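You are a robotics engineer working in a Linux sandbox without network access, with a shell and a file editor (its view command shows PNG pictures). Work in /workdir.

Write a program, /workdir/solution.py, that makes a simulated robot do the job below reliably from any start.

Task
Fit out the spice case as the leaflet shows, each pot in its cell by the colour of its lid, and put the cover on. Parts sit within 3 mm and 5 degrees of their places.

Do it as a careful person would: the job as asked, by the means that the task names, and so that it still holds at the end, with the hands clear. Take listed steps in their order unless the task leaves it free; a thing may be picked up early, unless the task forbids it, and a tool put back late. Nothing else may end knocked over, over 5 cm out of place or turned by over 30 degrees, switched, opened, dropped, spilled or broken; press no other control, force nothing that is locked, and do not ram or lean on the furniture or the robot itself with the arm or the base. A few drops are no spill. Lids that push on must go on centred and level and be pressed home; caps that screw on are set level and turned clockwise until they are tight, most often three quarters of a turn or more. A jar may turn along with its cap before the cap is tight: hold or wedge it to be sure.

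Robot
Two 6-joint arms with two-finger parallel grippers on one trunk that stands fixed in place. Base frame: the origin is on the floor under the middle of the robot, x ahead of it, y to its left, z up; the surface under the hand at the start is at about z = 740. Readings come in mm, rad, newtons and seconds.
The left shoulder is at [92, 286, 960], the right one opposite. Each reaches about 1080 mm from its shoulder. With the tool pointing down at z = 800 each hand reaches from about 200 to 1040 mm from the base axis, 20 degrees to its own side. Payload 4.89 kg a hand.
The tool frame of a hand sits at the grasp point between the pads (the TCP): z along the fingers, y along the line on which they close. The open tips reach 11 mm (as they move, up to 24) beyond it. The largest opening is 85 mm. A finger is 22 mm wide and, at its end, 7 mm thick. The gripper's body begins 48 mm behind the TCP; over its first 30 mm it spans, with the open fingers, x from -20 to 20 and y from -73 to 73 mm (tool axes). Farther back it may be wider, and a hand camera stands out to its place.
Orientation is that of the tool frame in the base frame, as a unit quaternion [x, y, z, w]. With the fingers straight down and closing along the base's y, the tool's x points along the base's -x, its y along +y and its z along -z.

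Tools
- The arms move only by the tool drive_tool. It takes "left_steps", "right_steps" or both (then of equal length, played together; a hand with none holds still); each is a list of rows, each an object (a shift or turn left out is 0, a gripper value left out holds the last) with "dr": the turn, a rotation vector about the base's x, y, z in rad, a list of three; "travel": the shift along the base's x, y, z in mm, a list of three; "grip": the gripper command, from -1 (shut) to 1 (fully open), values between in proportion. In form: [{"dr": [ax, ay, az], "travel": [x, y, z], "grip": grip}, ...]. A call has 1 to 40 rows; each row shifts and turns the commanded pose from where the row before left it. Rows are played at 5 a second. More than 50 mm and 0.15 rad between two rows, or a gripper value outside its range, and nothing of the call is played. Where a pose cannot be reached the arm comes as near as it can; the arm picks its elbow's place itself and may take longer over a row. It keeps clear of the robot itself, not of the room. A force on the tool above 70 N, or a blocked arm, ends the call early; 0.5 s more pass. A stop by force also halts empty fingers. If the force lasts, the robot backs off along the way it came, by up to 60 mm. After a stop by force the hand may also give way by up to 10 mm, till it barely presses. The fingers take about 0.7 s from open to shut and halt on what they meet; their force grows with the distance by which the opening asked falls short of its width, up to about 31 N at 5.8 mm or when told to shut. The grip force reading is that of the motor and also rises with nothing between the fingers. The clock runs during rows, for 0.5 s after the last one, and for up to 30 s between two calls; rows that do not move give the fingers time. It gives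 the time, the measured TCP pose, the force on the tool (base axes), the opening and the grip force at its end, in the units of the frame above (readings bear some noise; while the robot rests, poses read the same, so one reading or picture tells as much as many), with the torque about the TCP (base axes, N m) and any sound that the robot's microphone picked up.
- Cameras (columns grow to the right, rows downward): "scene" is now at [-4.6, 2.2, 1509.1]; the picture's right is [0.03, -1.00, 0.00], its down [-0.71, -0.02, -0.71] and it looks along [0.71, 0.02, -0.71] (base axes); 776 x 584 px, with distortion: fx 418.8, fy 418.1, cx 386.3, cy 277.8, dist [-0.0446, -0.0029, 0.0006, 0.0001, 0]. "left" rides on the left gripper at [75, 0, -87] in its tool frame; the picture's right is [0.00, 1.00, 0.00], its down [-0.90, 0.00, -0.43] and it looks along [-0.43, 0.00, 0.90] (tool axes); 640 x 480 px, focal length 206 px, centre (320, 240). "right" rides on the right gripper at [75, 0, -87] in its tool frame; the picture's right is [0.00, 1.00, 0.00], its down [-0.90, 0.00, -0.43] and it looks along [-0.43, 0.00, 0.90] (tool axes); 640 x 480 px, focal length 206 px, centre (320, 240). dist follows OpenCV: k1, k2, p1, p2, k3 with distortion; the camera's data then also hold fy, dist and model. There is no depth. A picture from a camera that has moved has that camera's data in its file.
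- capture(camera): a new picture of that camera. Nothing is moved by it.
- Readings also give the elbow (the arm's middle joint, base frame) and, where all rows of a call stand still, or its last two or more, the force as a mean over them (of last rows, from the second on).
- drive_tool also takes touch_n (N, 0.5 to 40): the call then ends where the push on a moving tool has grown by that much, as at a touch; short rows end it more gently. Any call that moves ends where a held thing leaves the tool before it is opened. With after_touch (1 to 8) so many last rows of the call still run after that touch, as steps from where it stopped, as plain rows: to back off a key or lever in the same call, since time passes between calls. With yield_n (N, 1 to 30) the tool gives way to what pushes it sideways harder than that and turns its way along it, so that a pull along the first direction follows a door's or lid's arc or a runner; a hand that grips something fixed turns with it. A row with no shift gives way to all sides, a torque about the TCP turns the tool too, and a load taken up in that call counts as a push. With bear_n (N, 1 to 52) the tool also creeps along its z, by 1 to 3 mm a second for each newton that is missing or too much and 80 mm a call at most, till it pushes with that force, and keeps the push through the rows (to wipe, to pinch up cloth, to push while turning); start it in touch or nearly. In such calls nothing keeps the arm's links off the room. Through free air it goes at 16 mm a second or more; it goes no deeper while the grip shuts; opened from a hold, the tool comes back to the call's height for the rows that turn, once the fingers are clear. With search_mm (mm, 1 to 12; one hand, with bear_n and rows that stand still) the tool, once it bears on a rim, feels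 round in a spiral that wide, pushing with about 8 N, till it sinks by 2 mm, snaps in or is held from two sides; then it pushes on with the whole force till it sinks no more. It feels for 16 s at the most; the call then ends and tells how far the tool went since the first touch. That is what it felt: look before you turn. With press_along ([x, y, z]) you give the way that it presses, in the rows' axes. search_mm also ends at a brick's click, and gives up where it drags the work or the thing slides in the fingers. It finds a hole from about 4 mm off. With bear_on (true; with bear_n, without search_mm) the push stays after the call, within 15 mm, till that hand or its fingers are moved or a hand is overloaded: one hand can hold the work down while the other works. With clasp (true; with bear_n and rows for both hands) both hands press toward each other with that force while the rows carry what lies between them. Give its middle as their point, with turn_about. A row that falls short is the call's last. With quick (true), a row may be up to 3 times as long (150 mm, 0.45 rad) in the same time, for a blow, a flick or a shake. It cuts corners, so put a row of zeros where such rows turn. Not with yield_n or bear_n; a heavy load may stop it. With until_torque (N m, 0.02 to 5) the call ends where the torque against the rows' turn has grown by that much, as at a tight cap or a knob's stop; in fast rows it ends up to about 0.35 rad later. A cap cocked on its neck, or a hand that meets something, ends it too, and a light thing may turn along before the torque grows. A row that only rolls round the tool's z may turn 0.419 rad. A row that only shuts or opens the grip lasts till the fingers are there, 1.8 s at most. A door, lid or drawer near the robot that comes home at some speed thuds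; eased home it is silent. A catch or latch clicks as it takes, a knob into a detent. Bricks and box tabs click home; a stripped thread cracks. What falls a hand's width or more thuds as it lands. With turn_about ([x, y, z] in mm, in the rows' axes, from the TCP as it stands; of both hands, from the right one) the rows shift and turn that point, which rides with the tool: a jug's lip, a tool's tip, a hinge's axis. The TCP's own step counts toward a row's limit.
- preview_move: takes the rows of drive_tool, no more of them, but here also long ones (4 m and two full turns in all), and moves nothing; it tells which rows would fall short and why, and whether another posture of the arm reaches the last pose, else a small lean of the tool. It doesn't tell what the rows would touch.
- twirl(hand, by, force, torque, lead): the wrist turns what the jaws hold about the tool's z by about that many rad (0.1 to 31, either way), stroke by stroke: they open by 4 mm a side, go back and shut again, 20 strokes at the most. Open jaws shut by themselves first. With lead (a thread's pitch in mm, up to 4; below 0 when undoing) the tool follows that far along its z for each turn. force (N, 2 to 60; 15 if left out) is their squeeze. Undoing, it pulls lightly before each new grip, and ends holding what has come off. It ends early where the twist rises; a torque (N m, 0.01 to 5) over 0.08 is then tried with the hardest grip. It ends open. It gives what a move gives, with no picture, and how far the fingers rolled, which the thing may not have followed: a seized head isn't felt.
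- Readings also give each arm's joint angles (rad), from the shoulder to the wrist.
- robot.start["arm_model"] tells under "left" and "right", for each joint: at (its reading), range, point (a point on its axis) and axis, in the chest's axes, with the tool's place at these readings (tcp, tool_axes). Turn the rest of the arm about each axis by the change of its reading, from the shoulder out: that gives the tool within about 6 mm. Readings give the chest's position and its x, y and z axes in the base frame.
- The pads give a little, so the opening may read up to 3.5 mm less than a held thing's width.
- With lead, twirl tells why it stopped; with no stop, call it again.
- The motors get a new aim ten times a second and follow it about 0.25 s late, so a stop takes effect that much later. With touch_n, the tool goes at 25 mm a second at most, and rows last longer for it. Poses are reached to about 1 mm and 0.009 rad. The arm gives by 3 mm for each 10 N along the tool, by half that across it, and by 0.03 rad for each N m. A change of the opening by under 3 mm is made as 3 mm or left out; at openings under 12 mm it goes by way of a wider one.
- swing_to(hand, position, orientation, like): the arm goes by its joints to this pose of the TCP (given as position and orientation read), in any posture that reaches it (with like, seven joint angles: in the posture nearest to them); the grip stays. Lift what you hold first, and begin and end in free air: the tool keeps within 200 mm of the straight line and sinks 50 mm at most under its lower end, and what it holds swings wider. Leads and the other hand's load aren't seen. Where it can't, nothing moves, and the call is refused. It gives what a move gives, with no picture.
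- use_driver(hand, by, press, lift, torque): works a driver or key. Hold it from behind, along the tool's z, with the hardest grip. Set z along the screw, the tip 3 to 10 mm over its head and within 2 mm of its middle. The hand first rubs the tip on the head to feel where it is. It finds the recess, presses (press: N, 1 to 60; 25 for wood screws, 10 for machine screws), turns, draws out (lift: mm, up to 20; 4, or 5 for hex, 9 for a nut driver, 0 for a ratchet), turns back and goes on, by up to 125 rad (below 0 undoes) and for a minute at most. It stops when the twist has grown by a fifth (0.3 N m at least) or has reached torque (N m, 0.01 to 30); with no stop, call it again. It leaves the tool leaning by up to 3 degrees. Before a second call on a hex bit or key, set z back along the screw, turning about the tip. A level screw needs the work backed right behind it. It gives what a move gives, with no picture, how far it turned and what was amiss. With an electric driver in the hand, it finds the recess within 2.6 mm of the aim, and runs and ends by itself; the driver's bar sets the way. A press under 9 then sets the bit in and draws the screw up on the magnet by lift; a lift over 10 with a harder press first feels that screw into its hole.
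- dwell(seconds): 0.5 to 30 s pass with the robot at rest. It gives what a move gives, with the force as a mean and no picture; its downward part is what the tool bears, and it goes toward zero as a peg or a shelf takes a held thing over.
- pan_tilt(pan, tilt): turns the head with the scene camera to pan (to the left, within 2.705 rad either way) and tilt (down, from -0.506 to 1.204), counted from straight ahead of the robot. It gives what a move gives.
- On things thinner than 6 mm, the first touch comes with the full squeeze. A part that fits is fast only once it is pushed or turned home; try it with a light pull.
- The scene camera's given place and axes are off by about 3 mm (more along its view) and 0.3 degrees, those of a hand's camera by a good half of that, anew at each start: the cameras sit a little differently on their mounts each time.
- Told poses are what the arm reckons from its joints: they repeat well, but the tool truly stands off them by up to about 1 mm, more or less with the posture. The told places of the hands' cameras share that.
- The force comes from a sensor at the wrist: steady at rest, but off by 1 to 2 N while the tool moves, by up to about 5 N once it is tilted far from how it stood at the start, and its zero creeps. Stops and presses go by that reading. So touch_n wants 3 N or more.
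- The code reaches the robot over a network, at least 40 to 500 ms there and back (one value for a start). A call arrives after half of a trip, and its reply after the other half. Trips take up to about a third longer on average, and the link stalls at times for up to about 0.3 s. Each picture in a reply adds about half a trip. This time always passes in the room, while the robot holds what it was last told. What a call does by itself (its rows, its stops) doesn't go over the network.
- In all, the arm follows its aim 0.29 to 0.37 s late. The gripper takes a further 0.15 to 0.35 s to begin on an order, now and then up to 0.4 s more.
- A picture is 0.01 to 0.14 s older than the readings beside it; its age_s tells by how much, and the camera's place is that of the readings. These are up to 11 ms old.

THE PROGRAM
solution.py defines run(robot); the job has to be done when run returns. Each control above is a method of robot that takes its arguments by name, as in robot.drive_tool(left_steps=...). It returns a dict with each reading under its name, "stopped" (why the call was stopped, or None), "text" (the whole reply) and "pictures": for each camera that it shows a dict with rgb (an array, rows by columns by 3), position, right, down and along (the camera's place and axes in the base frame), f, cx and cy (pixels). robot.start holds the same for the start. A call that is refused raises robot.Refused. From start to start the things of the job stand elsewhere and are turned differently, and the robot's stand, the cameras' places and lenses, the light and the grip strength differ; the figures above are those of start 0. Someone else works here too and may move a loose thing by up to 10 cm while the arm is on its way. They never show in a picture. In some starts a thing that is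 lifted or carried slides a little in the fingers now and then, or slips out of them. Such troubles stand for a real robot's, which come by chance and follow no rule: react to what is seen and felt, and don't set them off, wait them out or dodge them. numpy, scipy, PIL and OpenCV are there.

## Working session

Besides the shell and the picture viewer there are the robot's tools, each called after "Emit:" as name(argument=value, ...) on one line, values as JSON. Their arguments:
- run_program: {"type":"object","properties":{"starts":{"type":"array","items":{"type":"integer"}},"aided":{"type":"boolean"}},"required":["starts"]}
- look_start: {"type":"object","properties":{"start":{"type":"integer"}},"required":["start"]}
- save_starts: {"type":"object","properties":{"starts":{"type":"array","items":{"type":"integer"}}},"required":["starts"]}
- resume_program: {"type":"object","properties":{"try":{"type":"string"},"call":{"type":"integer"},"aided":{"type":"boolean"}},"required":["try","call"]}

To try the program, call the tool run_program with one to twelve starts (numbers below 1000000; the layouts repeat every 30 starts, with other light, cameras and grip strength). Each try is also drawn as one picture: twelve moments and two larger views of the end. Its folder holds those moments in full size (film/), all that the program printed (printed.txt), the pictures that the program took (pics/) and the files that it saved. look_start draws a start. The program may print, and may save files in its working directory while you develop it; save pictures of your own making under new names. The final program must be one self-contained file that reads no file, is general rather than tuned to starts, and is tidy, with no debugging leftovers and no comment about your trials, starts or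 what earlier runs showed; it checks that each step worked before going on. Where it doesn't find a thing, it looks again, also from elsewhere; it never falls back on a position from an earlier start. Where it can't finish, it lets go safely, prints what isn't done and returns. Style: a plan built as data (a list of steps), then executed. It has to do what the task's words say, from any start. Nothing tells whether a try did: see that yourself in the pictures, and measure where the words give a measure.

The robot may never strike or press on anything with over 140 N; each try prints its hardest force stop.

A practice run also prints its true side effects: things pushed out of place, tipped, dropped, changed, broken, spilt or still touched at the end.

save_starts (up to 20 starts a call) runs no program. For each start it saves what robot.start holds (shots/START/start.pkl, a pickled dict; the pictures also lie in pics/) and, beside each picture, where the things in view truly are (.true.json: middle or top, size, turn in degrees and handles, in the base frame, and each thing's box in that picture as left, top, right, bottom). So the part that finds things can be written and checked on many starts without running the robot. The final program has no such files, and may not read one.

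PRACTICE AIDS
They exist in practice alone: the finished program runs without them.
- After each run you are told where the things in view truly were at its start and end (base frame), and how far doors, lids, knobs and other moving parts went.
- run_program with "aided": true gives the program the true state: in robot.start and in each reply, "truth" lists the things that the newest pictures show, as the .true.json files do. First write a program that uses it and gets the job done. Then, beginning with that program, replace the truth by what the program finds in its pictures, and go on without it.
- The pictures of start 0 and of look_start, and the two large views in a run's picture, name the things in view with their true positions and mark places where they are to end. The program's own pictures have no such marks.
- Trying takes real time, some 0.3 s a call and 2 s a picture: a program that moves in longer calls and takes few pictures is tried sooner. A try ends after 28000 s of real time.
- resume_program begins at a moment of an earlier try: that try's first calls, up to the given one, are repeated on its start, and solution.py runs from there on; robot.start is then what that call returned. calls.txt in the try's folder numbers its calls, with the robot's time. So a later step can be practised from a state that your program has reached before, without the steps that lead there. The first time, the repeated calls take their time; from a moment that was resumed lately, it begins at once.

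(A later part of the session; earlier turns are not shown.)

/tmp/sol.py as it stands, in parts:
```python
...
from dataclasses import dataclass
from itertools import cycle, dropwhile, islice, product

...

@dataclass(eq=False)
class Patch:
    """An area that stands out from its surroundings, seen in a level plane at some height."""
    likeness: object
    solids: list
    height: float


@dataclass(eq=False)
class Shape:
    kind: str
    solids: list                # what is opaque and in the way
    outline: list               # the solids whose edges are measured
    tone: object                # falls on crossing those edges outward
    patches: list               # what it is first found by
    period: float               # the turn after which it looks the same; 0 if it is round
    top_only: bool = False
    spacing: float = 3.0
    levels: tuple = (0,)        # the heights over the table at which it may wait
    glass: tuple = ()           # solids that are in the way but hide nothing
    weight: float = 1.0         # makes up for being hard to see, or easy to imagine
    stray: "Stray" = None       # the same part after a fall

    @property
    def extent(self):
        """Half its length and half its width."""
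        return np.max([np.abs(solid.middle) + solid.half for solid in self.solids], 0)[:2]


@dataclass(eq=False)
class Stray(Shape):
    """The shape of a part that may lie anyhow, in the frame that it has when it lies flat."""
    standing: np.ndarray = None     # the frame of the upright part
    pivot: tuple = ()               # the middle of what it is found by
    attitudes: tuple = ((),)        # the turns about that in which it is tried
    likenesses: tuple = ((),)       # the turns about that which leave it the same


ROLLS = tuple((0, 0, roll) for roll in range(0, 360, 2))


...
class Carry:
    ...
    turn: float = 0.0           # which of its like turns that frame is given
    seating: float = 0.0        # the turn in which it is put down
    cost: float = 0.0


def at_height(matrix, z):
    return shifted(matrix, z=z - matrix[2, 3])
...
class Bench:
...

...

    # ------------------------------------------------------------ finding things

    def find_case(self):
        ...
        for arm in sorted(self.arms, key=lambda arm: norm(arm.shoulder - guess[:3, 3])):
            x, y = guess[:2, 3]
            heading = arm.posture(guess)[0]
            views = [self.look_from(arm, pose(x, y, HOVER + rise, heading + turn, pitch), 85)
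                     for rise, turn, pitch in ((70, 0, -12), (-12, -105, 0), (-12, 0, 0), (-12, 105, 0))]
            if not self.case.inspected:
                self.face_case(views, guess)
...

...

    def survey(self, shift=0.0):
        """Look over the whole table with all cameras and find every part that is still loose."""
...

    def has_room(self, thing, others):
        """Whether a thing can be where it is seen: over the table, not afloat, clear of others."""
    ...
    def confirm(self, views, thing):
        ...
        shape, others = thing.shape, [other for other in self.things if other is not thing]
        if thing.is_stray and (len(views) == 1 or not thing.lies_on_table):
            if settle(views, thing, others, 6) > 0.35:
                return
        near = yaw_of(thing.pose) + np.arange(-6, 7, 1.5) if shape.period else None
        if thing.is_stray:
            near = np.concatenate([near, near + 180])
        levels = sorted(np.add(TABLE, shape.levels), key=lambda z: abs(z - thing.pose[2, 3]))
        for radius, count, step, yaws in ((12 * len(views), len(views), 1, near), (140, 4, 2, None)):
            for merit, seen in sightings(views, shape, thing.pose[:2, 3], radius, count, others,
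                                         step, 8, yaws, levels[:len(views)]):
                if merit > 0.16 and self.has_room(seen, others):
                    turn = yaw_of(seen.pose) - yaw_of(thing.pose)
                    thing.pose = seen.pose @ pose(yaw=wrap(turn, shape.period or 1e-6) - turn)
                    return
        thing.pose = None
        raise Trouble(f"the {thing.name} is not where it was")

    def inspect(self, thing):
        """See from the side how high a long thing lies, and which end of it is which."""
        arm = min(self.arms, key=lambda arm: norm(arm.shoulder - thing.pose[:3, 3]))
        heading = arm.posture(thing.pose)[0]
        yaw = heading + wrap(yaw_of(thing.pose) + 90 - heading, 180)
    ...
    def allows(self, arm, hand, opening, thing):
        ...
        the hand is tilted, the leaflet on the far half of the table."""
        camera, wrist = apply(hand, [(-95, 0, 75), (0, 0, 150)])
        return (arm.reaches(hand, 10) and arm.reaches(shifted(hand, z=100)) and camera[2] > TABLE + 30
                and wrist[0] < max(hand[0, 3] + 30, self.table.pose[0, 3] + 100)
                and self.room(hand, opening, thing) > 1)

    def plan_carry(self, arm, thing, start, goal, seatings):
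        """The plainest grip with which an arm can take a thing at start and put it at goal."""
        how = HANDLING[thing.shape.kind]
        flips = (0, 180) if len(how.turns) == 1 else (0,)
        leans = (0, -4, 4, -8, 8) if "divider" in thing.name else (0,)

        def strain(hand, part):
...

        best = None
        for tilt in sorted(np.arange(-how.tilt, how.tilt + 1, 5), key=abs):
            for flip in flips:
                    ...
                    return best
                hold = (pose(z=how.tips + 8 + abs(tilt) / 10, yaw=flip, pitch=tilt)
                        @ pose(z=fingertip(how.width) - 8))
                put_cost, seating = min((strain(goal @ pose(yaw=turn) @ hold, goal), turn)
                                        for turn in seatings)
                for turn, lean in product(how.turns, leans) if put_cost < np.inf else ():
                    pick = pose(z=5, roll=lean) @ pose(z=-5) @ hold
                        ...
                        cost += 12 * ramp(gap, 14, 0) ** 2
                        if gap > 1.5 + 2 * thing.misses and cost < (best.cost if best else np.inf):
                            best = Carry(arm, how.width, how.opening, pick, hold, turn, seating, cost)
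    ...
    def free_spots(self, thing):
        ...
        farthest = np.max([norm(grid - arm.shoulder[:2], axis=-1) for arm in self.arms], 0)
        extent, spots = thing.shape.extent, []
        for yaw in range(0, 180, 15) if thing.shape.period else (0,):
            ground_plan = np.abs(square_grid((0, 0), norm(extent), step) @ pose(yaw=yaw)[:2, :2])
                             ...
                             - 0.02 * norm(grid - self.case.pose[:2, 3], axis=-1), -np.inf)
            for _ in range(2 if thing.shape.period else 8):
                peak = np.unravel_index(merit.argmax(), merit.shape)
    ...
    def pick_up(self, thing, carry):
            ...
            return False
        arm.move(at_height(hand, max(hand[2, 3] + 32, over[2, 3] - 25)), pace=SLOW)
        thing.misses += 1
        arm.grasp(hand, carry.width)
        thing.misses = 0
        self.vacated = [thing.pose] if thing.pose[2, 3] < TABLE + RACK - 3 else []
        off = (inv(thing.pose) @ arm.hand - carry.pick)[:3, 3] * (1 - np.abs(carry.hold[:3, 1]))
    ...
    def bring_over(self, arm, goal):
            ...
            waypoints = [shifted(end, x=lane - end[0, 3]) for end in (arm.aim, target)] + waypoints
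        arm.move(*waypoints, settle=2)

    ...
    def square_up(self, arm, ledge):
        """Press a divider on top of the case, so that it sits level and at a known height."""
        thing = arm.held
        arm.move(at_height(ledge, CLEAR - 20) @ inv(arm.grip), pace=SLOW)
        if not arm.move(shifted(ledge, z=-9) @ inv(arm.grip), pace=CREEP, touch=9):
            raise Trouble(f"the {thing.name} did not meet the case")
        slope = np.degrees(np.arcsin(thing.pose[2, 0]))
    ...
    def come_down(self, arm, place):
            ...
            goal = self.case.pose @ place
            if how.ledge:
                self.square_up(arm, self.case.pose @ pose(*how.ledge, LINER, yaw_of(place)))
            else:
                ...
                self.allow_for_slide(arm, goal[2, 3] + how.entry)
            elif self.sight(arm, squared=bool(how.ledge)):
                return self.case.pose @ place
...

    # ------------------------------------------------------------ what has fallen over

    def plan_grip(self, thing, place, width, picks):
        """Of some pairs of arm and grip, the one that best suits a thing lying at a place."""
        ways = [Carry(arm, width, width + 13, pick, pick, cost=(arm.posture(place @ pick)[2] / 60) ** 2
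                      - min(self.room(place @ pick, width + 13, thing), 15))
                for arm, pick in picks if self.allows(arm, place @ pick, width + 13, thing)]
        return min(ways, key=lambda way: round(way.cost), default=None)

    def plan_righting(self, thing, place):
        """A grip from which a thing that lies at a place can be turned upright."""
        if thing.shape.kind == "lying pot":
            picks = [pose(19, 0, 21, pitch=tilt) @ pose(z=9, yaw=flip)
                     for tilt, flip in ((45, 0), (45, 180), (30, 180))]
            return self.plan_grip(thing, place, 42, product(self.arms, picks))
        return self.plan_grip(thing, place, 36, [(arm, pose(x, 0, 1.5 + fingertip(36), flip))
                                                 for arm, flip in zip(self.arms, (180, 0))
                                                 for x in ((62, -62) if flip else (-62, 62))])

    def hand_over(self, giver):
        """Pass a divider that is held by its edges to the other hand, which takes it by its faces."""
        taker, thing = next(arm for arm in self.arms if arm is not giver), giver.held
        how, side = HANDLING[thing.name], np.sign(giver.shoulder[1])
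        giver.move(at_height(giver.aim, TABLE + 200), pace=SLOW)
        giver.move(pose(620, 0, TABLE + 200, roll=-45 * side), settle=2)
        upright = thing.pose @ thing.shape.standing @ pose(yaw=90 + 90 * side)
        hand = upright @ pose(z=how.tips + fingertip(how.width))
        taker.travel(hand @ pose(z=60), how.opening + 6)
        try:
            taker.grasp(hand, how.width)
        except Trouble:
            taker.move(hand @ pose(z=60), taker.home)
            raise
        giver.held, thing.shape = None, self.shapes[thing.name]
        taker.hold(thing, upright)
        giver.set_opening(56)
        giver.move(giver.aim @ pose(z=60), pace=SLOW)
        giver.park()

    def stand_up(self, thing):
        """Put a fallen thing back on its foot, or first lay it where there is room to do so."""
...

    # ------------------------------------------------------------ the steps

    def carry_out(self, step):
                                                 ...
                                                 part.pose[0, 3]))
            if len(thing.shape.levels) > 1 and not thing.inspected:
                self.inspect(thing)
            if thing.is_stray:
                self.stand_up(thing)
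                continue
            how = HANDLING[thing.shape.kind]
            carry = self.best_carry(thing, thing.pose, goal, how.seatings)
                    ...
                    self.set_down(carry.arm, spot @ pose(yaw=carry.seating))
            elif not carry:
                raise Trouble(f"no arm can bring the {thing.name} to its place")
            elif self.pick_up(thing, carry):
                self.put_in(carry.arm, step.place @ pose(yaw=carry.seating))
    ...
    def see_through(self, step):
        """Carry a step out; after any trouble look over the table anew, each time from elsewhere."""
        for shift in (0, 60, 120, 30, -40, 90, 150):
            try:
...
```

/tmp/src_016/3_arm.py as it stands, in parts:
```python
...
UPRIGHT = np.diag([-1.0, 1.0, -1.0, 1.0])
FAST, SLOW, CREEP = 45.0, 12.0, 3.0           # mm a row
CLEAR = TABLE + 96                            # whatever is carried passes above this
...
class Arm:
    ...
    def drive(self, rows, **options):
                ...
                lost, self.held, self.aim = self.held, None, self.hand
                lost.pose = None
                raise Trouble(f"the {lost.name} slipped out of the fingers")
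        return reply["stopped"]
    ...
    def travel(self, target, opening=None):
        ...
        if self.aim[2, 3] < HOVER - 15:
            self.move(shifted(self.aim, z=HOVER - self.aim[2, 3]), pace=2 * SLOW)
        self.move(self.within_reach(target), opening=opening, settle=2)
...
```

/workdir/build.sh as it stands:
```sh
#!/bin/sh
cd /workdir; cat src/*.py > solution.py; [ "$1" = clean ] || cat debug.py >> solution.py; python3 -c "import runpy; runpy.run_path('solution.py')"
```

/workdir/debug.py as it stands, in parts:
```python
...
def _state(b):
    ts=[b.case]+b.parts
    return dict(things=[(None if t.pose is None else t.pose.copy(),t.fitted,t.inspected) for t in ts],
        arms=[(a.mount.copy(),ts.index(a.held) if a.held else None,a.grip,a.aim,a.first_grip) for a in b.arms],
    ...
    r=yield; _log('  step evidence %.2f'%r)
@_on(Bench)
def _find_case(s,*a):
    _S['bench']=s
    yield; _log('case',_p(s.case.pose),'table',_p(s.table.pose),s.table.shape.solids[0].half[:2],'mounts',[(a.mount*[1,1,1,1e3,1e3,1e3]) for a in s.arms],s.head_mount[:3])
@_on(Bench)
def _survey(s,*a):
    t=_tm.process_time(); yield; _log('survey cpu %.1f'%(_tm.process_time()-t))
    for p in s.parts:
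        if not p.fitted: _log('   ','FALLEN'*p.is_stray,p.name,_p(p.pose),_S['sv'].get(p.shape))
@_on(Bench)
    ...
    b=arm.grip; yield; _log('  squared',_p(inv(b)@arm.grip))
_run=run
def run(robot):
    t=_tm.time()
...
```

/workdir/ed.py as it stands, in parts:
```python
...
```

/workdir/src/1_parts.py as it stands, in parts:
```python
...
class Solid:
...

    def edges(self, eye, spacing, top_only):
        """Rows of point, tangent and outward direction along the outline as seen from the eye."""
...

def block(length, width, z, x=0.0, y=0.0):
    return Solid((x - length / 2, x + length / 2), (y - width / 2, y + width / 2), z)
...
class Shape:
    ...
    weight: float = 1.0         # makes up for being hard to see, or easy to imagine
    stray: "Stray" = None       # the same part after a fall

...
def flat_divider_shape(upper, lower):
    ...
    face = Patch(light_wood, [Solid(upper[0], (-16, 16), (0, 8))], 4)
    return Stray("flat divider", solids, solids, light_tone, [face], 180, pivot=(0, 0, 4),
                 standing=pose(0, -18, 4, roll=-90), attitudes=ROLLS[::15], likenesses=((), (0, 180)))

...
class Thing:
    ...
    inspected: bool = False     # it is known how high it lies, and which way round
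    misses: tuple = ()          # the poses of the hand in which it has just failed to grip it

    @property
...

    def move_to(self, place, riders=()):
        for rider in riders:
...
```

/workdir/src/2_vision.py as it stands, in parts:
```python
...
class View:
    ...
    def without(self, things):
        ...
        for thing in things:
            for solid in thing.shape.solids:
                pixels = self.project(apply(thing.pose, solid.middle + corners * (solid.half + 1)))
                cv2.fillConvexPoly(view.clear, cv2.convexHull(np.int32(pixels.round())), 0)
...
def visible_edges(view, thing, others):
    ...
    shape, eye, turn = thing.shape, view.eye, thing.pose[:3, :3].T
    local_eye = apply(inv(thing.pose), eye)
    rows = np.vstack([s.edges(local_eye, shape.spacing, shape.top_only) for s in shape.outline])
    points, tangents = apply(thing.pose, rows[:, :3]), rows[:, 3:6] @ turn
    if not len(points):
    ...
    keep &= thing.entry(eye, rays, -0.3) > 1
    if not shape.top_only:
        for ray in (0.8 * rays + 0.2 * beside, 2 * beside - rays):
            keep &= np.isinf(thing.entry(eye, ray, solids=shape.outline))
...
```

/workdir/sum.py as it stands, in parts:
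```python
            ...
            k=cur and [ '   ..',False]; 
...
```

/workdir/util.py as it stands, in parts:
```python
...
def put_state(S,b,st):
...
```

View /tmp/m.png

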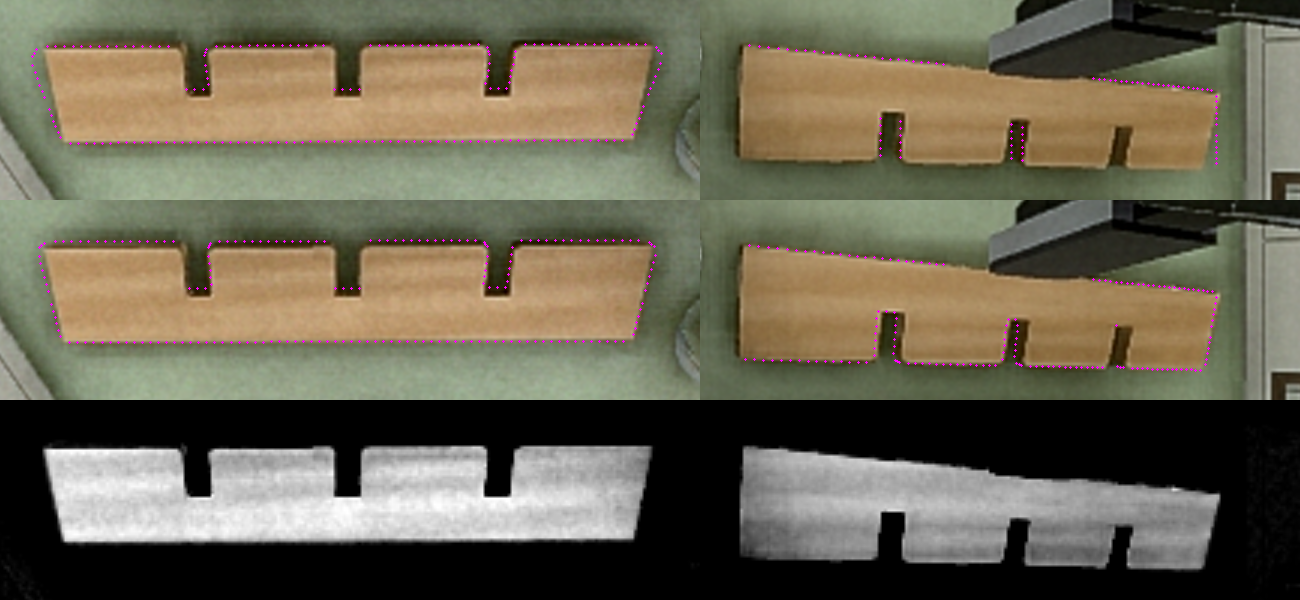

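```bash
cd /workdir && python3 - <<'E'
from ed import *
between(P,"    def edges(self, eye, spacing, top_only):","def block(",'''    def line(self, offset, along, outward, spacing, least=3):
        """Rows of point, tangent and outward direction along a straight edge."""
        count, tangent = max(least, int(2 * self.half[along] / spacing)), np.eye(3)[along]
        steps = np.linspace(-1, 1, count + 2)[1:-1, None] * self.half[along]
        points = self.middle + offset + steps * tangent
        return np.hstack(np.broadcast_arrays(points, tangent, outward))

    def box_edges(self, eye, up, shape):
        """The edges that show from the eye.  Sides seen at a grazing angle mirror the table."""
        axes = np.eye(3)
        for (i, j), a, b in product(((0, 1), (0, 2), (1, 2)), (-1, 1), (-1, 1)):
            faces = np.array([a * axes[i], b * axes[j]])
            offset = faces.sum(0) * self.half
            sight = faces @ (eye - self.middle - offset)
            if not shape.top_only and sight.max() > 0:
                rows = self.line(offset, 3 - i - j, faces.sum(0), shape.spacing)
                showing = unit(eye - rows[:, :3]) @ faces.T - shape.gloss * (1 - faces @ up)
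                yield rows[(showing.max(1) > 0.25) & (showing.min(1) < 0)]
            elif shape.top_only and faces[1, 2] > 0 and sight[1] > 0:
                yield self.line(offset, 3 - i - j, faces[0], shape.spacing, 12 if sight[0] < 0 else 3)

    def cylinder_edges(self, eye, shape):
        """The rims and flanks that show from the eye."""
        axes = np.eye(3)
        (u, v), radius = axes[self.across], self.half[self.across[0]]
        angles = np.arange(0, 2 * np.pi, shape.spacing / radius)[:, None]
        radial = np.cos(angles) * u + np.sin(angles) * v
        sight = (eye - self.middle)[self.across]
        for cap in (axes[self.axis], -axes[self.axis]):
            points, outward = self.middle + cap * self.half + radius * radial, cap + radial
            keep = ((eye - points) @ cap > 0) != (((eye - points) * radial).sum(1) > 0)
            if shape.top_only:
                facing, outward = radial[:, self.across] @ unit(sight), outward - radial
                keep = keep & (np.abs(facing) > 0.6) if cap @ self.middle > 0 else facing > 0.6
            yield np.hstack([points, np.cross(cap, radial), outward])[keep]
        for side in (-1, 1) if norm(sight) > 1.5 * radius else ():
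            angle = np.arctan2(sight[1], sight[0]) + side * np.arccos(radius / norm(sight))
            outward = np.cos(angle) * u + np.sin(angle) * v
            yield self.line(radius * outward, self.axis, outward, shape.spacing)

    def edges(self, eye, up, shape):
        boxy = self.axis is None
        return self.box_edges(eye, up, shape) if boxy else self.cylinder_edges(eye, shape)


''')
sub(P,[('''    stray: "Stray" = None ''','''    gloss: float = 0.0          # how readily its upright sides mirror the table
    stray: "Stray" = None '''),
('''[face], 180, pivot=(0, 0, 4),
                 standing=pose(0, -18, 4, roll=-90), attitudes=ROLLS[::15], likenesses=((), (0, 180)))''',
'''[face], 180, gloss=0.45,
                 standing=pose(0, -18, 4, roll=-90), pivot=(0, 0, 4), attitudes=ROLLS[::15],
                 likenesses=((), (0, 180)))'''),
('''    misses: tuple = ()          # the poses of the hand in which it has just failed to grip it
''','''    misses: tuple = ()          # the poses in which a hand has just failed to grip it
    last_seen: np.ndarray = None
'''),
('''    def move_to(self, place, riders=()):''','''    def lose(self):
        if self.pose is not None:
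            self.last_seen, self.pose = self.pose, None

    def move_to(self, place, riders=()):'''),
])
sub(V,[('''    local_eye = apply(inv(thing.pose), eye)
    rows = np.vstack([s.edges(local_eye, shape.spacing, shape.top_only) for s in shape.outline])
''','''    local_eye, up = apply(inv(thing.pose), eye), thing.pose[2, :3]
    runs = [run for solid in shape.outline for run in solid.edges(local_eye, up, shape)]
    rows = np.vstack(runs + [np.empty((0, 9))])
'''),
('''    if not shape.top_only:
        for ray''','''    if shape.gloss:
        keep &= thing.distance(points + 2 * rows[:, 6:] @ turn) > 2.5
    elif not shape.top_only:
        for ray'''),
('''            for solid in thing.shape.solids:
                pixels''','''            for solid in thing.shape.outline + thing.shape.solids[-1:] * ("divider" in thing.name):
                pixels'''),
])
sub(V,[('''thing.shape.outline + thing.shape.solids[-1:] * ("divider" in thing.name):''','thing.shape.solids:')])
sub(A,[("                lost.pose = None\n","                lost.lose()\n"),
("FAST, SLOW, CREEP = 45.0, 12.0, 3.0           # mm a row","FAST, STEADY, SLOW, CREEP = 45, 22, 12, 3     # mm a row"),
("pace=2 * SLOW)","pace=STEADY)")])
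E
python3 t17.py 2>&1 | head -24
```

```text
16:3 239 short divider 9s
    0.44 agr 0.63 (651.83 -111.30 776.05 | 170.41 18.3 -14.4) [ 650. -112.  780.]
    0.44 agr 0.65 (652.57 -111.56 774.63 | 172.47 19.2 1.7) [ 651. -111.  778.]
    0.27 agr 0.55 (649.53 -110.38 776.31 | -9.86 -17.5 15.0) [ 648. -111.  780.]
16:3 245 short divider 4s
    0.54 agr 0.71 (652.17 -112.15 774.86 | 171.59 19.9 1.0) [ 651. -112.  779.]
    0.41 agr 0.68 (653.32 -110.73 772.15 | 174.51 14.8 -14.1) [ 652. -112.  776.]
    0.34 agr 0.67 (654.63 -110.39 773.43 | 175.47 12.6 -20.3) [ 654. -112.  777.]
15:2 65 long divider 11s
    0.42 agr 0.45 (737.51 39.32 740.93 | -20.21 0.1 1.6) [737.  39. 745.]
    0.32 agr 0.41 (737.47 39.31 741.06 | 159.81 -0.1 -1.1) [737.  39. 745.]
    0.24 agr 0.34 (684.74 57.07 741.77 | -20.02 -0.1 -0.1) [685.  57. 746.]
15:2 72 long divider 5s
    0.53 agr 0.61 (736.62 38.56 740.65 | -20.25 -0.5 -3.0) [737.  39. 745.]
    0.38 agr 0.59 (737.81 41.51 741.28 | -20.29 -0.5 4.5) [738.  41. 745.]
    0.34 agr 0.50 (736.07 38.69 740.58 | 159.72 0.6 2.2) [736.  39. 745.]
15:4 65 long divider 11s
    0.29 agr 0.31 (719.92 69.49 756.51 | -89.16 -0.1 -81.3) [724.  70. 757.]
    0.26 agr 0.29 (725.26 69.85 756.56 | -89.13 -0.1 89.9) [721.  70. 757.]
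    0.08 agr 0.18 (712.72 69.95 768.32 | -89.21 -0.1 -62.9) [716.  70. 770.]
15:4 71 long divider 5s
    0.28 agr 0.30 (718.23 69.58 756.29 | 90.80 0.1 86.9) [722.  70. 757.]
    0.27 agr 0.30 (717.25 69.33 756.99 | -89.19 -0.0 -89.3) [721.  69. 757.]
    0.23 agr 0.28 (718.02 82.85 756.32 | 90.82 0.0 86.7) [722.  83. 757.]
```

```bash
cd /workdir && python3 - <<'E'
from ed import *
between(J,"@dataclass\nclass Handling:","@dataclass\nclass Step:",'''@dataclass
class Grip:
    """How the fingers take hold of one kind of part."""
    width: float                # between the fingers
    opening: float              # of the fingers as they come down
    tips: float                 # the height on the part that the fingertips reach down to
    turns: tuple                # the turns that leave it the same
    places: tuple               # where along it the fingers may take it after a fall
    tilts: tuple                # and how the hand may then be tilted

    def hand(self, x, turn, tilt):
        """The hand's pose in the part's frame."""
        pads = pose(x, 0, self.tips + 8 + abs(tilt) / 10, turn, tilt)
        return pads @ pose(z=fingertip(self.width) - 8)


@dataclass
class Handling(Grip):
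    """How one kind of part is gripped and brought home."""
    seatings: tuple             # the turns in which it may be put into the case
    tilt: float                 # the most that the hand may be tilted for reach
    length: float               # half of it, where its ends have to meet the case
    entry: float                # how far over its seat it begins to engage
    clearance: float            # by how much it may be off there
    home: float                 # from how far over its seat nothing can stop it any more
    play: tuple                 # how far it may have shifted in the fingers
    ledge: tuple = (0, 0)       # how far inward and back from its place it rests without going in
    catches: tuple = ()         # heights over its seat at which it may catch, and if by its sides

    @property
    def pivot(self):
        return 0, 0, self.tips + 12


ALONG = (0, -20, 20, -40, 40, -62, 62)
DIVIDER = dict(width=8, opening=22, tips=14, places=ALONG, tilts=(0, -20, 20), clearance=0.5,
               home=6, play=(8, 0.4, 3, 0.003, 0.04, 0.005))
HANDLING = {
    "long divider": Handling(
        turns=(0, 180), seatings=(0, 180), tilt=30, length=105, entry=44, ledge=(0, 10),
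        catches=((44, True), (36, True), (28, False)), **DIVIDER),
    "short divider": Handling(
        turns=(0,), seatings=(0,), tilt=25, length=81, entry=36, ledge=(11, -10),
        catches=((36, True), (28, False), (18, False)), **DIVIDER),
    "pot": Handling(
        width=42, opening=56, tips=43, turns=tuple(range(0, 360, 15)), places=(0,),
        tilts=(0, -20, 20, -45, 45, 60), seatings=(45, 135, 225, 315), tilt=15, length=0,
        entry=36, clearance=1.2, home=22, play=(4, 0.7, 3, 0.003, 0.01, 1e-4)),
    "tube": Handling(
        width=24, opening=36, tips=7, turns=(0, 180), places=ALONG, tilts=(0,), seatings=(0, 180),
        tilt=10, length=75, entry=14, clearance=1.0, home=5, play=(10, 1, 3, 1e-4, 0.03, 0.01)),
    "cover": Handling(
        width=28, opening=50, tips=52, turns=(0, 180), places=(0,), tilts=(0,), seatings=(0, 180),
        tilt=15, length=110, entry=8, clearance=0.7, home=2.5, play=(3, 1, 3, 0.01, 0.03, 0.05)),
}
LYING_GRIPS = {
    "lying pot": (Grip(42, 55, 8, (0, 180), (0, -19, 19), (0, -25, 25, -45, 45)),
                  Grip(66, 79, 8, (90, 270), (0,), (0,))),
    "flat divider": (Grip(36, 49, 1.5, (0, 180), ALONG, (0,)),),
}


''')
sub(J,[('''    seating: float = 0.0        # the turn in which it is put down
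    cost: float = 0.0
''','''    seating: float = 0.0        # the turn in which it is put down
    cost: float = 0.0
    lying: bool = False         # the thing lies on its side in this grip
    spot: np.ndarray = None     # where it is laid, if it cannot be turned upright from this grip
'''),
('''    # ------------------------------------------------------------ finding things
''','''    def look_round(self, arm, hand):
        """Views of what is beneath a hand's pose from three sides."""
        heading = arm.posture(hand)[0]
        return [self.look_from(arm, pose(*hand[:3, 3], heading + turn), 85)
                for turn in (-105, 0, 105)]

    def nearest_arm(self, place):
        return min(self.arms, key=lambda arm: norm(arm.shoulder - place[:3, 3]))

    # ------------------------------------------------------------ finding things
'''),
('''            x, y = guess[:2, 3]
            heading = arm.posture(guess)[0]
            views = [self.look_from(arm, pose(x, y, HOVER + rise, heading + turn, pitch), 85)
                     for rise, turn, pitch in ((70, 0, -12), (-12, -105, 0), (-12, 0, 0), (-12, 105, 0))]
''','''            high = pose(*guess[:2, 3], HOVER + 70, arm.posture(guess)[0], -12)
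            views = [self.look_from(arm, high, 85)]
            views += self.look_round(arm, at_height(high, HOVER - 12))
'''),
("        arm = min(self.arms, key=lambda arm: norm(arm.shoulder - thing.pose[:3, 3]))\n","        arm = self.nearest_arm(thing.pose)\n"),
])
between(J,"    def survey(self","    def has_room(",'''    def survey(self, shift):
        """Look over the whole table with all cameras and find every part that is still loose."""
        x, y = self.table.pose[:2, 3]
        views = []
        for arm, (back, out) in product(self.arms, ((250, 130), (80, 320), (250, 430))):
            aside = np.sign(arm.shoulder[1]) * out + shift
            hand = pose(x - back - abs(shift) / 3, y + aside, TABLE + 290, pitch=-8)
            views.append(self.look_from(arm, hand, 85))
        self.take_over(None)
        self.overview = views + [self.look()]
        if not self.track_case(*views):
            raise Trouble("the case is not where it was")
        loose = [part for part in self.parts if not part.fitted]
        plain = [part for part in loose if not part.misses and not part.is_stray]
        for part in loose:
            part.lose()
            part.shape, part.inspected = self.shapes[part.name], False
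        for least in 0.25, 0.2:
            missing, found = [part.shape for part in plain if part.pose is None], []
            for shape in dict.fromkeys(missing):
                count = 2 * missing.count(shape) + 1
                found += sightings(self.overview, shape, (x, y), 680, count, self.things, 3, 3)
            for merit, seen in best_first(found):
                part = next((p for p in plain if p.pose is None and p.shape is seen.shape), None)
                if part and merit > least and self.has_room(seen, self.things):
                    part.pose = seen.pose
        for part in sorted(loose, key=lambda part: part not in plain):
            if part.pose is None:
                self.seek(part)

    def strays(self, views, part, centre, radius, count, step, reach):
        """Where and how a missing part may lie, by some views; each sighting with its merit."""
        others = self.things
        alike = [other for other in others if other.shape.tone is part.shape.tone]
        views, shape = [view.without(alike) for view in views], self.shapes[part.name].stray
        found = stray_sightings(views, shape, centre[:2, 3], radius, count, others, step, reach)
        return [(merit, seen) for merit, seen in found if merit > 0.1 and self.has_room(seen, others)]

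    def hunches(self, part):
        """Places that are worth a close look for a missing part, the likeliest first."""
        if part.last_seen is not None:
            yield part.last_seen
        for centre, radius in (part.last_seen, 200), (self.table.pose, 680):
            if centre is not None:
                for _, seen in self.strays(self.overview, part, centre, radius, 5, 4, 3):
                    yield seen.pose

    def seek(self, part):
        """Find a part that may lie anyhow, by looking closely wherever it might be."""
        visited, found = [], [(0.2, None)]
        for place in self.hunches(part):
            while len(visited) < 6 and all(apart(place, other) > 50 for other in visited):
                visited.append(place)
                over = pose(min(place[0, 3], self.table.pose[0, 3]), place[1, 3], HOVER + 35)
                views = self.look_round(self.nearest_arm(place), over)
                for merit, seen in self.strays(views, part, place, 110, 3, 2.5, 5)[:1]:
                    if apart(seen.pose, place) <= 50:
                        found = best_first(found + [(merit, seen)])
                    place = seen.pose
            if found[0][0] > 0.27:
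                break
        if found[0][1]:
            self.adopt(part, found[0][1])

    def adopt(self, part, seen):
        """Take a sighting for a part; what nearly stands in the usual way, or lies flat, does so."""
        stray, plain = seen.shape, self.shapes[part.name]
        part.shape, part.pose = stray, seen.pose
        rests = [(plain, stray.standing, level) for level in plain.levels] + [(stray, pose(), 0)]
        for shape, frame, level in () if self.case.covers(seen.pose[:3, 3]) else rests:
            place = pose(z=TABLE + level, yaw=yaw_of(seen.pose @ frame)) @ inv(frame)
            x, y, _ = apply(seen.pose, stray.pivot) - apply(place, stray.pivot)
            resting = Thing(part.name, stray, shifted(place, x, y))
            if slant_of(seen.pose @ frame) < 12 and np.abs(resting.spine - seen.spine)[:, 2].max() < 5:
                part.shape, part.pose = shape, resting.pose @ frame
                return

''')
sub(J,[('''        if thing.is_stray and (len(views) == 1 or not thing.lies_on_table):
            if settle(views, thing, others, 6) > 0.35:
                return
        near = yaw_of(thing.pose) + np.arange(-6, 7, 1.5) if shape.period else None
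        if thing.is_stray:
            near = np.concatenate([near, near + 180])
        levels = sorted(np.add(TABLE, shape.levels), key=lambda z: abs(z - thing.pose[2, 3]))
        for radius, count, step, yaws in ((12 * len(views), len(views), 1, near), (140, 4, 2, None)):
''','''        near = yaw_of(thing.pose) + np.arange(-6, 7, 1.5) if shape.period else None
        rounds = (12 * len(views), len(views), 1, near), (140, 4, 2, None)
        if thing.is_stray:
            play, rounds = (*(3 - 2.5 * np.abs(thing.pose[2, :3])), 0.02, 0.02, 0.02), ()
            if fit(views, thing, others, play, (6, 3, 2, 2), shape.pivot) > 0.35:
                return
        levels = sorted(np.add(TABLE, shape.levels), key=lambda z: abs(z - thing.pose[2, 3]))
        for radius, count, step, yaws in rounds:
'''),
('''        thing.pose = None
        raise Trouble(f"the {thing.name} is not where it was")''','''        thing.misses += (thing.pose,)
        thing.lose()
        raise Trouble(f"the {thing.name} is not where it was")'''),
('''        camera, wrist = apply(hand, [(-95, 0, 75), (0, 0, 150)])
        return (arm.reaches(hand, 10) and arm.reaches(shifted(hand, z=100)) and camera[2] > TABLE + 30
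                and wrist[0] < max(hand[0, 3] + 30, self.table.pose[0, 3] + 100)
                and self.room(hand, opening, thing) > 1)
''','''        camera, wrist = apply(hand, [(-95, 0, 75), (0, 0, 150)])
        return (camera[2] > TABLE + 30 and wrist[0] < max(hand[0, 3] + 30, self.table.pose[0, 3] + 100)
                and arm.reaches(hand, 10) and arm.reaches(shifted(hand, z=100))
                and apply(hand, hand_points(opening))[:, 2].min() > TABLE
                and self.room(hand, opening, thing) > 1)

    def ledge(self, how, goal):
        """Where, beside its place, a part can rest on top of the case."""
        place, (inward, back) = inv(self.case.pose) @ goal, how.ledge
        return self.case.pose @ at_height(shifted(place, -np.copysign(inward, place[0, 3] - 1), back), LINER)
'''),
('''                hold = (pose(z=how.tips + 8 + abs(tilt) / 10, yaw=flip, pitch=tilt)
                        @ pose(z=fingertip(how.width) - 8))
                put_cost, seating = min((strain(goal @ pose(yaw=turn) @ hold, goal), turn)
                                        for turn in seatings)
''','''                hold = how.hand(0, flip, tilt)
                put_cost, seating = min((max(strain(at @ pose(yaw=turn) @ hold, at) for at in stops), turn)
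                                        for turn in seatings)
'''),
("        best = None\n","        best, stops = None, (goal, self.ledge(how, goal))\n"),
("1.5 + 2 * thing.misses","1.5 + 2 * len(thing.misses)"),
('''        arm.move(at_height(hand, max(hand[2, 3] + 32, over[2, 3] - 25)), pace=SLOW)
        thing.misses += 1
        arm.grasp(hand, carry.width)
        thing.misses = 0
''','''        across = hand[:3, 1]
        way_out = unit((0, 0, 1) - across[2] * across) * max(32, over[2, 3] - 25 - hand[2, 3])
        arm.move(shifted(hand, *way_out), pace=SLOW)
        thing.misses += (hand,)
        try:
            arm.grasp(hand, carry.width)
        except Trouble:
            arm.move(shifted(hand, *way_out), pace=SLOW)
            raise
        thing.misses = ()
'''),
("        arm.move(*waypoints, settle=2)","        arm.move(*waypoints, pace=STEADY, settle=2)"),
('''            if how.ledge:
                self.square_up(arm, self.case.pose @ pose(*how.ledge, LINER, yaw_of(place)))''','''            if how.catches:
                self.square_up(arm, self.ledge(how, goal))'''),
("squared=bool(how.ledge)","squared=bool(how.catches)"),
('''            if len(thing.shape.levels) > 1 and not thing.inspected:
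                self.inspect(thing)
            if thing.is_stray:
                self.stand_up(thing)
                continue
''','''            if thing.is_stray:
                self.stand_up(thing)
                continue
            if len(thing.shape.levels) > 1 and not thing.inspected:
                self.inspect(thing)
'''),
('''            elif not carry:
                raise Trouble(f"no arm can bring the {thing.name} to its place")
''','''            elif not carry:                   # hemmed in: get it out by any grip, as after a fall
                thing.shape = thing.shape.stray
                thing.pose = thing.pose @ inv(thing.shape.standing)
'''),
("(0, 60, 120, 30, -40, 90, 150)","(0, 20, -60, 60, -20, 90, -90, 40, -40, 10)"),
])
between(J,"    # ------------------------------------------------------------ what has fallen over","    # ------------------------------------------------------------ the steps",'''    # ------------------------------------------------------------ what has fallen

    def grips_on(self, thing, place):
        """Every grip that an arm can get on a stray thing at a place."""
        grips = [(HANDLING[self.shapes[thing.name].kind], thing.shape.standing, False)]
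        grips += [(grip, pose(), True) for grip in LYING_GRIPS.get(thing.shape.kind, ())]
        for grip, frame, lying in grips:
            for x, turn, tilt in product(grip.places, {*grip.turns, grip.turns[0] + 180}, grip.tilts):
                pick = frame @ grip.hand(x, turn, tilt)
                hand = place @ pick
                for arm in self.arms if slant_of(hand) < 50 else ():
                    if self.allows(arm, hand, grip.opening, thing):
                        cost = (slant_of(hand) / 15 + 10 * abs(hand[2, 1]) + abs(tilt) / 10 + abs(x) / 30
                                + (arm.posture(hand)[2] / 80) ** 2
                                - min(self.room(hand, grip.opening, thing), 12)
                                + 20 * sum(norm((hand - miss)[:3, 3]) < 12 for miss in thing.misses))
                        yield Carry(arm, grip.width, grip.opening, pick, pick, cost=cost, lying=lying)

    @staticmethod
    def can_right(thing, carry):
        """Whether a thing can be turned upright from a grip, if need be with the other hand."""
        top_inward = carry.pick[1, 1] * carry.arm.shoulder[1] < 0
        return not carry.lying or ("divider" in thing.name and top_inward)

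    def hand_over(self, giver):
        """Pass a divider that is held by its edges to the other hand, which takes its faces."""
        taker, thing = next(arm for arm in self.arms if arm is not giver), giver.held
        how, side = HANDLING[thing.name], np.sign(giver.shoulder[1])
        meeting = pose(self.table.pose[0, 3] - 190, 0, TABLE + 150, roll=-45 * side)
        giver.move(at_height(giver.aim, meeting[2, 3]), meeting, pace=STEADY, settle=2)
        held_at = inv(giver.grip)[0, 3]
        upright = thing.pose @ thing.shape.standing
        hand = upright @ how.hand(held_at - np.copysign(60, held_at), 90 + 90 * side, 0)
        taker.travel(hand @ pose(z=60), how.opening + 6)
        try:
            taker.grasp(hand, how.width)
        except Trouble:
            taker.move(hand @ pose(z=60), taker.home)
            raise
        giver.held = None
        taker.hold(thing, thing.pose)
        giver.set_opening(56)
        giver.move(giver.aim @ pose(z=60), pace=SLOW)
        giver.park()
        return taker

    def plan_rescue(self, thing):
        """The best grip from which a stray thing is righted, or laid where that can be done."""
        @cache
        def suits(index):
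            return any(self.can_right(thing, way) for way in self.grips_on(thing, spots[index]))

        spots = [spot @ pose(yaw=turn) for spot in self.free_spots(thing) for turn in (0, 180)]
        for carry in sorted(self.grips_on(thing, thing.pose),
                            key=lambda way: way.cost - 15 * self.can_right(thing, way)):
            if self.can_right(thing, carry):
                return carry
            for index, carry.spot in enumerate(spots):
                if self.allows(carry.arm, carry.spot @ carry.pick, carry.opening, thing) and suits(index):
                    return carry
        raise Trouble(f"the {thing.name} lies where the fingers cannot get at it")

    def stand_up(self, thing):
        """Put a stray thing back on its foot, or first lay it where there is room to do so."""
        carry = self.plan_rescue(thing)
        arm, thing.inspected = carry.arm, False
        if not self.pick_up(thing, carry):
            return
        self.vacated = []
        arm.move(shifted(arm.aim, z=max(CLEAR + 10 - thing.spine[:, 2].min(), 15)), pace=SLOW)
        if carry.spot is not None:
            self.set_down(arm, carry.spot)
            thing.lose()
            self.seek(thing)
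            return
        if carry.lying:
            arm = self.hand_over(arm)
        upright = thing.pose @ thing.shape.standing
        thing.shape = self.shapes[thing.name]
        arm.hold(thing, upright @ pose(yaw=yaw_of(inv(upright) @ arm.hand)))
        self.free_hands()

''')
sub(J,[('''        extent, spots = thing.shape.extent, []
        for yaw in range(0, 180, 15) if thing.shape.period else (0,):''','''        extent, is_round, spots = thing.shape.extent, thing.shape.kind == "pot", []
        for yaw in (0,) if is_round else range(0, 180, 15):'''),
("range(2 if thing.shape.period else 8)","range(8 if is_round else 2)"),
('''        thing = arm.held
        for spot in self.vacated + self.free_spots(thing):
            places = [spot @ pose(yaw=turn) for turn in range(0, 360, 180 if thing.shape.period else 15)]''','''        thing = arm.held
        turns = range(0, 360, 15 if thing.shape.kind == "pot" else 180)
        for spot in self.vacated + self.free_spots(thing):
            places = [spot @ pose(yaw=turn) for turn in turns]'''),
])
sub(P,[("from itertools","from functools import cache\nfrom itertools")])
sub('debug.py',[("t.fitted,t.inspected) for t in ts],","t.fitted,t.inspected) for t in ts],stray=[t.is_stray for t in ts],"),
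("_run=run\n",'''@_on(Bench)
def _strays(s,v,part,centre,*a):
    r=yield; _log('STRAYS' if len(v)==3 else 'strays',part.name,centre[:2,3].round(),' '.join('%.2f %s'%(m,_p(t.pose@t.shape.standing)) for m,t in r[:1]),[round(float(m),2) for m,_ in r[1:5]])
@_on(Bench)
def _hand_over(s,g):
    _log('TEXT hand over'); yield
_run=run
'''),("_S['sv'].get(p.shape)","_S.get('sv',{}).get(p.shape)")])
sub('sum.py',[("'END','FALLEN')","'END','FALLEN','STRAYS')")])
sub('util.py',[("    b.table=S.table_top","    for t,f in zip(ts[1:],st.get('stray',[0]*21)[1:]): t.shape=b.shapes[t.name].stray if f else b.shapes[t.name]\n    b.table=S.table_top")])
E
cat > test.py <<'E'

# practice harness: lets go of parts at random moments of their first carry
import random as _rd
_T={'left':None,'done':set(),'rng':None}
_P={'divider':0.7,'pot':0.35,'tube':0.7,'cover':0.7}
_pick=Bench.pick_up
def _pick_up(s,t,c):
    r=_pick(s,t,c); _T['left']=None
    _T['rng']=_T['rng'] or _rd.Random(int(s.table.pose[0,3])+_SEED)
    if r and id(t) not in _T['done']:
        _T['done'].add(id(t))
        if _T['rng'].random()<_P[t.name.split()[-1]]: _T['left']=_T['rng'].randint(3,int(12+apart(t.pose,s.case.pose)/19))
    return r
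Bench.pick_up=_pick_up
_drv=Arm.drive
def _drive(s,rows,**o):
    if s.held and _T['left'] is not None:
        if _T['left']<len(rows):
            k=_T['left']; _T['left']=None; rows=[dict(r) for r in rows[:k+4]]; rows[k]['grip']=(s.opening+8)/42.5-1
            t=s.held; s.held=None; _drv(s,rows); t.pose=s.hand@s.grip; s.aim=s.hand; t.lose()
            _log('TEXT test drop at',_p(t.last_seen)); raise Trouble('test drop')
        _T['left']-=len(rows)
    return _drv(s,rows,**o)
Arm.drive=_drive
_see=Bench.see_through; _co=Bench.carry_out
class _Skip(Exception): pass
def _carry_out(s,step):
    _T['n']+=1
    if _T['n']>4: raise _Skip
    return _co(s,step)
def _see_through(s,step):
    _T['n']=0
    if _ONLY and not any(k in step.part for k in _ONLY): return True
    try: _see(s,step)
    except _Skip: print('SKIPPED',step.part)
    return True
Bench.see_through=_see_through; Bench.carry_out=_carry_out
E
./build.sh && cat test.py >> solution.py && echo "_SEED=0; _ONLY=['divider']" >> solution.py; python3 -m pyflakes /tmp/sol.py 2>&1 | head
```

```text
python3.13: No module named pyflakes
```

```bash
cd /workdir && cat > t19.py <<'E'
import util,sys,numpy as np,time
from util import _p
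S=util.lib()
for rn,last,nm,close in (('16:3',239,'short divider',[241,243,245]),('15:2',65,'long divider',[67,69,72]),('15:4',65,'long divider',[67,69,71]),('15:4',281,'red pot',[283,285,287])):
    R=util.Run(rn); b,_,_=R.bench(S,last)
    V=[R.bench(S,c)[2] for c in [c for c in R.pic if c<=last][-7:]]; it=iter(V)
    C=[R.bench(S,c)[2] for c in [c for c in R.pic if c>last][:3]]
    b.look_from=lambda *a:next(it); b.look=b.look_from; b.take_over=lambda a:0; b.look_round=lambda *a:C
    t=time.time(); b.survey(0); print(rn,last,'%.0f'%(time.time()-t))
    for p in b.parts:
        if p.name==nm or p.pose is None or p.is_stray: print(' ',p.name,p.is_stray,_p(p.pose))
        if p.is_stray:
            t=time.time(); c=b.plan_rescue(p); print('    ',c.arm.side,_p(c.pick),c.cost,c.lying,_p(c.spot),'%.1f'%(time.time()-t))
E
python3 t19.py
```

```text
16:3 239 34
  short divider False (629.14 -413.21 758.64 | 86.74 0.0 -0.0)
  short divider False (597.76 -411.30 758.48 | 87.09 0.0 -0.0)
  short divider True (652.97 -111.17 772.81 | 172.46 18.0 0.2)
     left (20.00 0.00 24.38 | 180.00 0.0 0.0) -9.992556352195228 True None 0.3
15:2 65 53
  long divider False (728.73 200.24 758.92 | 108.62 0.0 -0.0)
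  long divider False (758.83 210.52 759.30 | 108.69 0.0 -0.0)
  long divider True (736.60 38.60 740.00 | -20.28 0.0 0.0)
     right (0.00 0.00 24.38 | 0.00 0.0 0.0) -3.829246271742447 True None 0.4
15:4 65 18
  long divider False (721.27 69.43 738.52 | 90.87 -0.0 -0.0)
  long divider False (894.31 112.87 756.26 | 98.45 0.0 -0.0)
  long divider False (862.69 108.13 756.44 | 98.36 0.0 -0.0)
15:4 281 24
  red pot True (662.57 -80.70 740.00 | -76.26 0.0 0.0)
     right (0.00 0.00 25.08 | 90.00 0.0 0.0) -8.134301239571636 True (732.32 108.26 740.00 | 75.00 0.0 0.0) 0.6
```

Emit:
run_program(starts=[6,11], aided=true)

```text
start 6: the program ran to its end; ended at 2331 s after 861 calls; force stops 0; side effects: none; picture: runs/017_start6/film.png
truly, at the start (base frame, mm): spice case middle [823.0, -10.0, 766.0], turned -89.0 degrees; long divider middle [866.0, 258.0, 776.0], turned -91.0 degrees; long divider middle [898.0, 257.0, 776.0], turned -91.0 degrees; long divider middle [930.0, 256.0, 776.0], turned -91.0 degrees; short divider middle [672.0, -332.0, 776.0], turned -94.0 degrees; short divider middle [704.0, -334.0, 776.0], turned -94.0 degrees; short divider middle [736.0, -336.0, 776.0], turned -94.0 degrees; paprika pot middle [796.0, 278.0, 773.0], turned -135.0 degrees; saffron pot middle [791.0, 522.0, 773.0], turned 131.0 degrees; turmeric pot middle [636.0, 284.0, 773.0], turned -10.0 degrees; cardamom pot middle [615.0, 495.0, 773.0], turned -104.0 degrees; fennel pot middle [640.0, 355.0, 773.0], turned -146.0 degrees; juniper pot middle [714.0, 185.0, 773.0], turned -77.0 degrees; sumac pot middle [711.0, 361.0, 773.0], turned 13.0 degrees; mace pot middle [694.0, 473.0, 773.0], turned 148.0 degrees; clove pot middle [642.0,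 152.0, 773.0], turned -170.0 degrees
truly, at the end (base frame, mm): spice case middle [823.0, -10.0, 766.0], turned -89.0 degrees; long divider middle [878.0, 258.0, 775.0], turned -91.0 degrees; long divider middle [901.0, 257.0, 776.0], turned -91.0 degrees; long divider middle [930.0, 256.0, 776.0], turned -91.0 degrees; short divider middle [615.0, -137.0, 758.0], turned 89.0 degrees; short divider middle [698.0, -334.0, 776.0], turned -94.0 degrees; short divider middle [730.0, -336.0, 776.0], turned -94.0 degrees; paprika pot middle [802.0, 348.0, 773.0], turned -136.0 degrees; saffron pot middle [791.0, 522.0, 773.0], turned 131.0 degrees; turmeric pot middle [636.0, 284.0, 773.0], turned -10.0 degrees; cardamom pot middle [615.0, 495.0, 773.0], turned -104.0 degrees; fennel pot middle [640.0, 355.0, 773.0], turned -146.0 degrees; juniper pot middle [714.0, 185.0, 773.0], turned -77.0 degrees; sumac pot middle [711.0, 361.0, 773.0], turned 13.0 degrees; mace pot middle [694.0, 473.0, 773.0], turned 148.0 degrees; clove pot middle [642.0, 152.0, 773.0], turned -170.0 degrees

start 11: the program ran to its end; ended at 2753 s after 909 calls; force stops 0; side effects: none; picture: runs/017_start11/film.png
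truly, at the start (base frame, mm): spice case middle [781.0, 2.0, 766.0], turned 95.0 degrees; long divider middle [798.0, 272.0, 776.0], turned -70.0 degrees; long divider middle [828.0, 283.0, 776.0], turned -70.0 degrees; long divider middle [858.0, 294.0, 776.0], turned -70.0 degrees; short divider middle [521.0, -293.0, 776.0], turned -99.0 degrees; short divider middle [552.0, -298.0, 776.0], turned -99.0 degrees; short divider middle [584.0, -303.0, 776.0], turned -99.0 degrees; paprika pot middle [687.0, 262.0, 773.0], turned -101.0 degrees; saffron pot middle [681.0, 418.0, 773.0], turned -98.0 degrees; turmeric pot middle [521.0, 254.0, 773.0], turned -81.0 degrees; cardamom pot middle [529.0, 440.0, 773.0], turned -125.0 degrees; fennel pot middle [541.0, 326.0, 773.0], turned 73.0 degrees; juniper pot middle [597.0, 108.0, 773.0], turned 142.0 degrees; sumac pot middle [612.0, 344.0, 773.0], turned -68.0 degrees; mace pot middle [609.0, 447.0, 773.0], turned -75.0 degrees; clove pot middle [525.0, 139.0, 773.0], turned -85.0 degrees
truly, at the end (base frame, mm): spice case middle [781.0, 2.0, 766.0], turned 95.0 degrees; long divider middle [735.0, 267.0, 744.0], turned -84.0 degrees; long divider middle [828.0, 283.0, 776.0], turned -70.0 degrees; long divider middle [858.0, 294.0, 776.0], turned -70.0 degrees; short divider middle [623.0, -14.0, 758.0], turned 105.0 degrees; short divider middle [695.0, -161.0, 758.0], turned -165.0 degrees; short divider middle [584.0, -303.0, 776.0], turned -99.0 degrees; paprika pot middle [687.0, 262.0, 773.0], turned -101.0 degrees; saffron pot middle [681.0, 418.0, 773.0], turned -98.0 degrees; turmeric pot middle [521.0, 254.0, 773.0], turned -81.0 degrees; cardamom pot middle [529.0, 440.0, 773.0], turned -125.0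 degrees; fennel pot middle [541.0, 326.0, 773.0], turned 73.0 degrees; juniper pot middle [597.0, 108.0, 773.0], turned 142.0 degrees; sumac pot middle [612.0, 344.0, 773.0], turned -68.0 degrees; mace pot middle [609.0, 447.0, 773.0], turned -75.0 degrees; clove pot middle [525.0, 139.0, 773.0], turned -85.0 degrees
```

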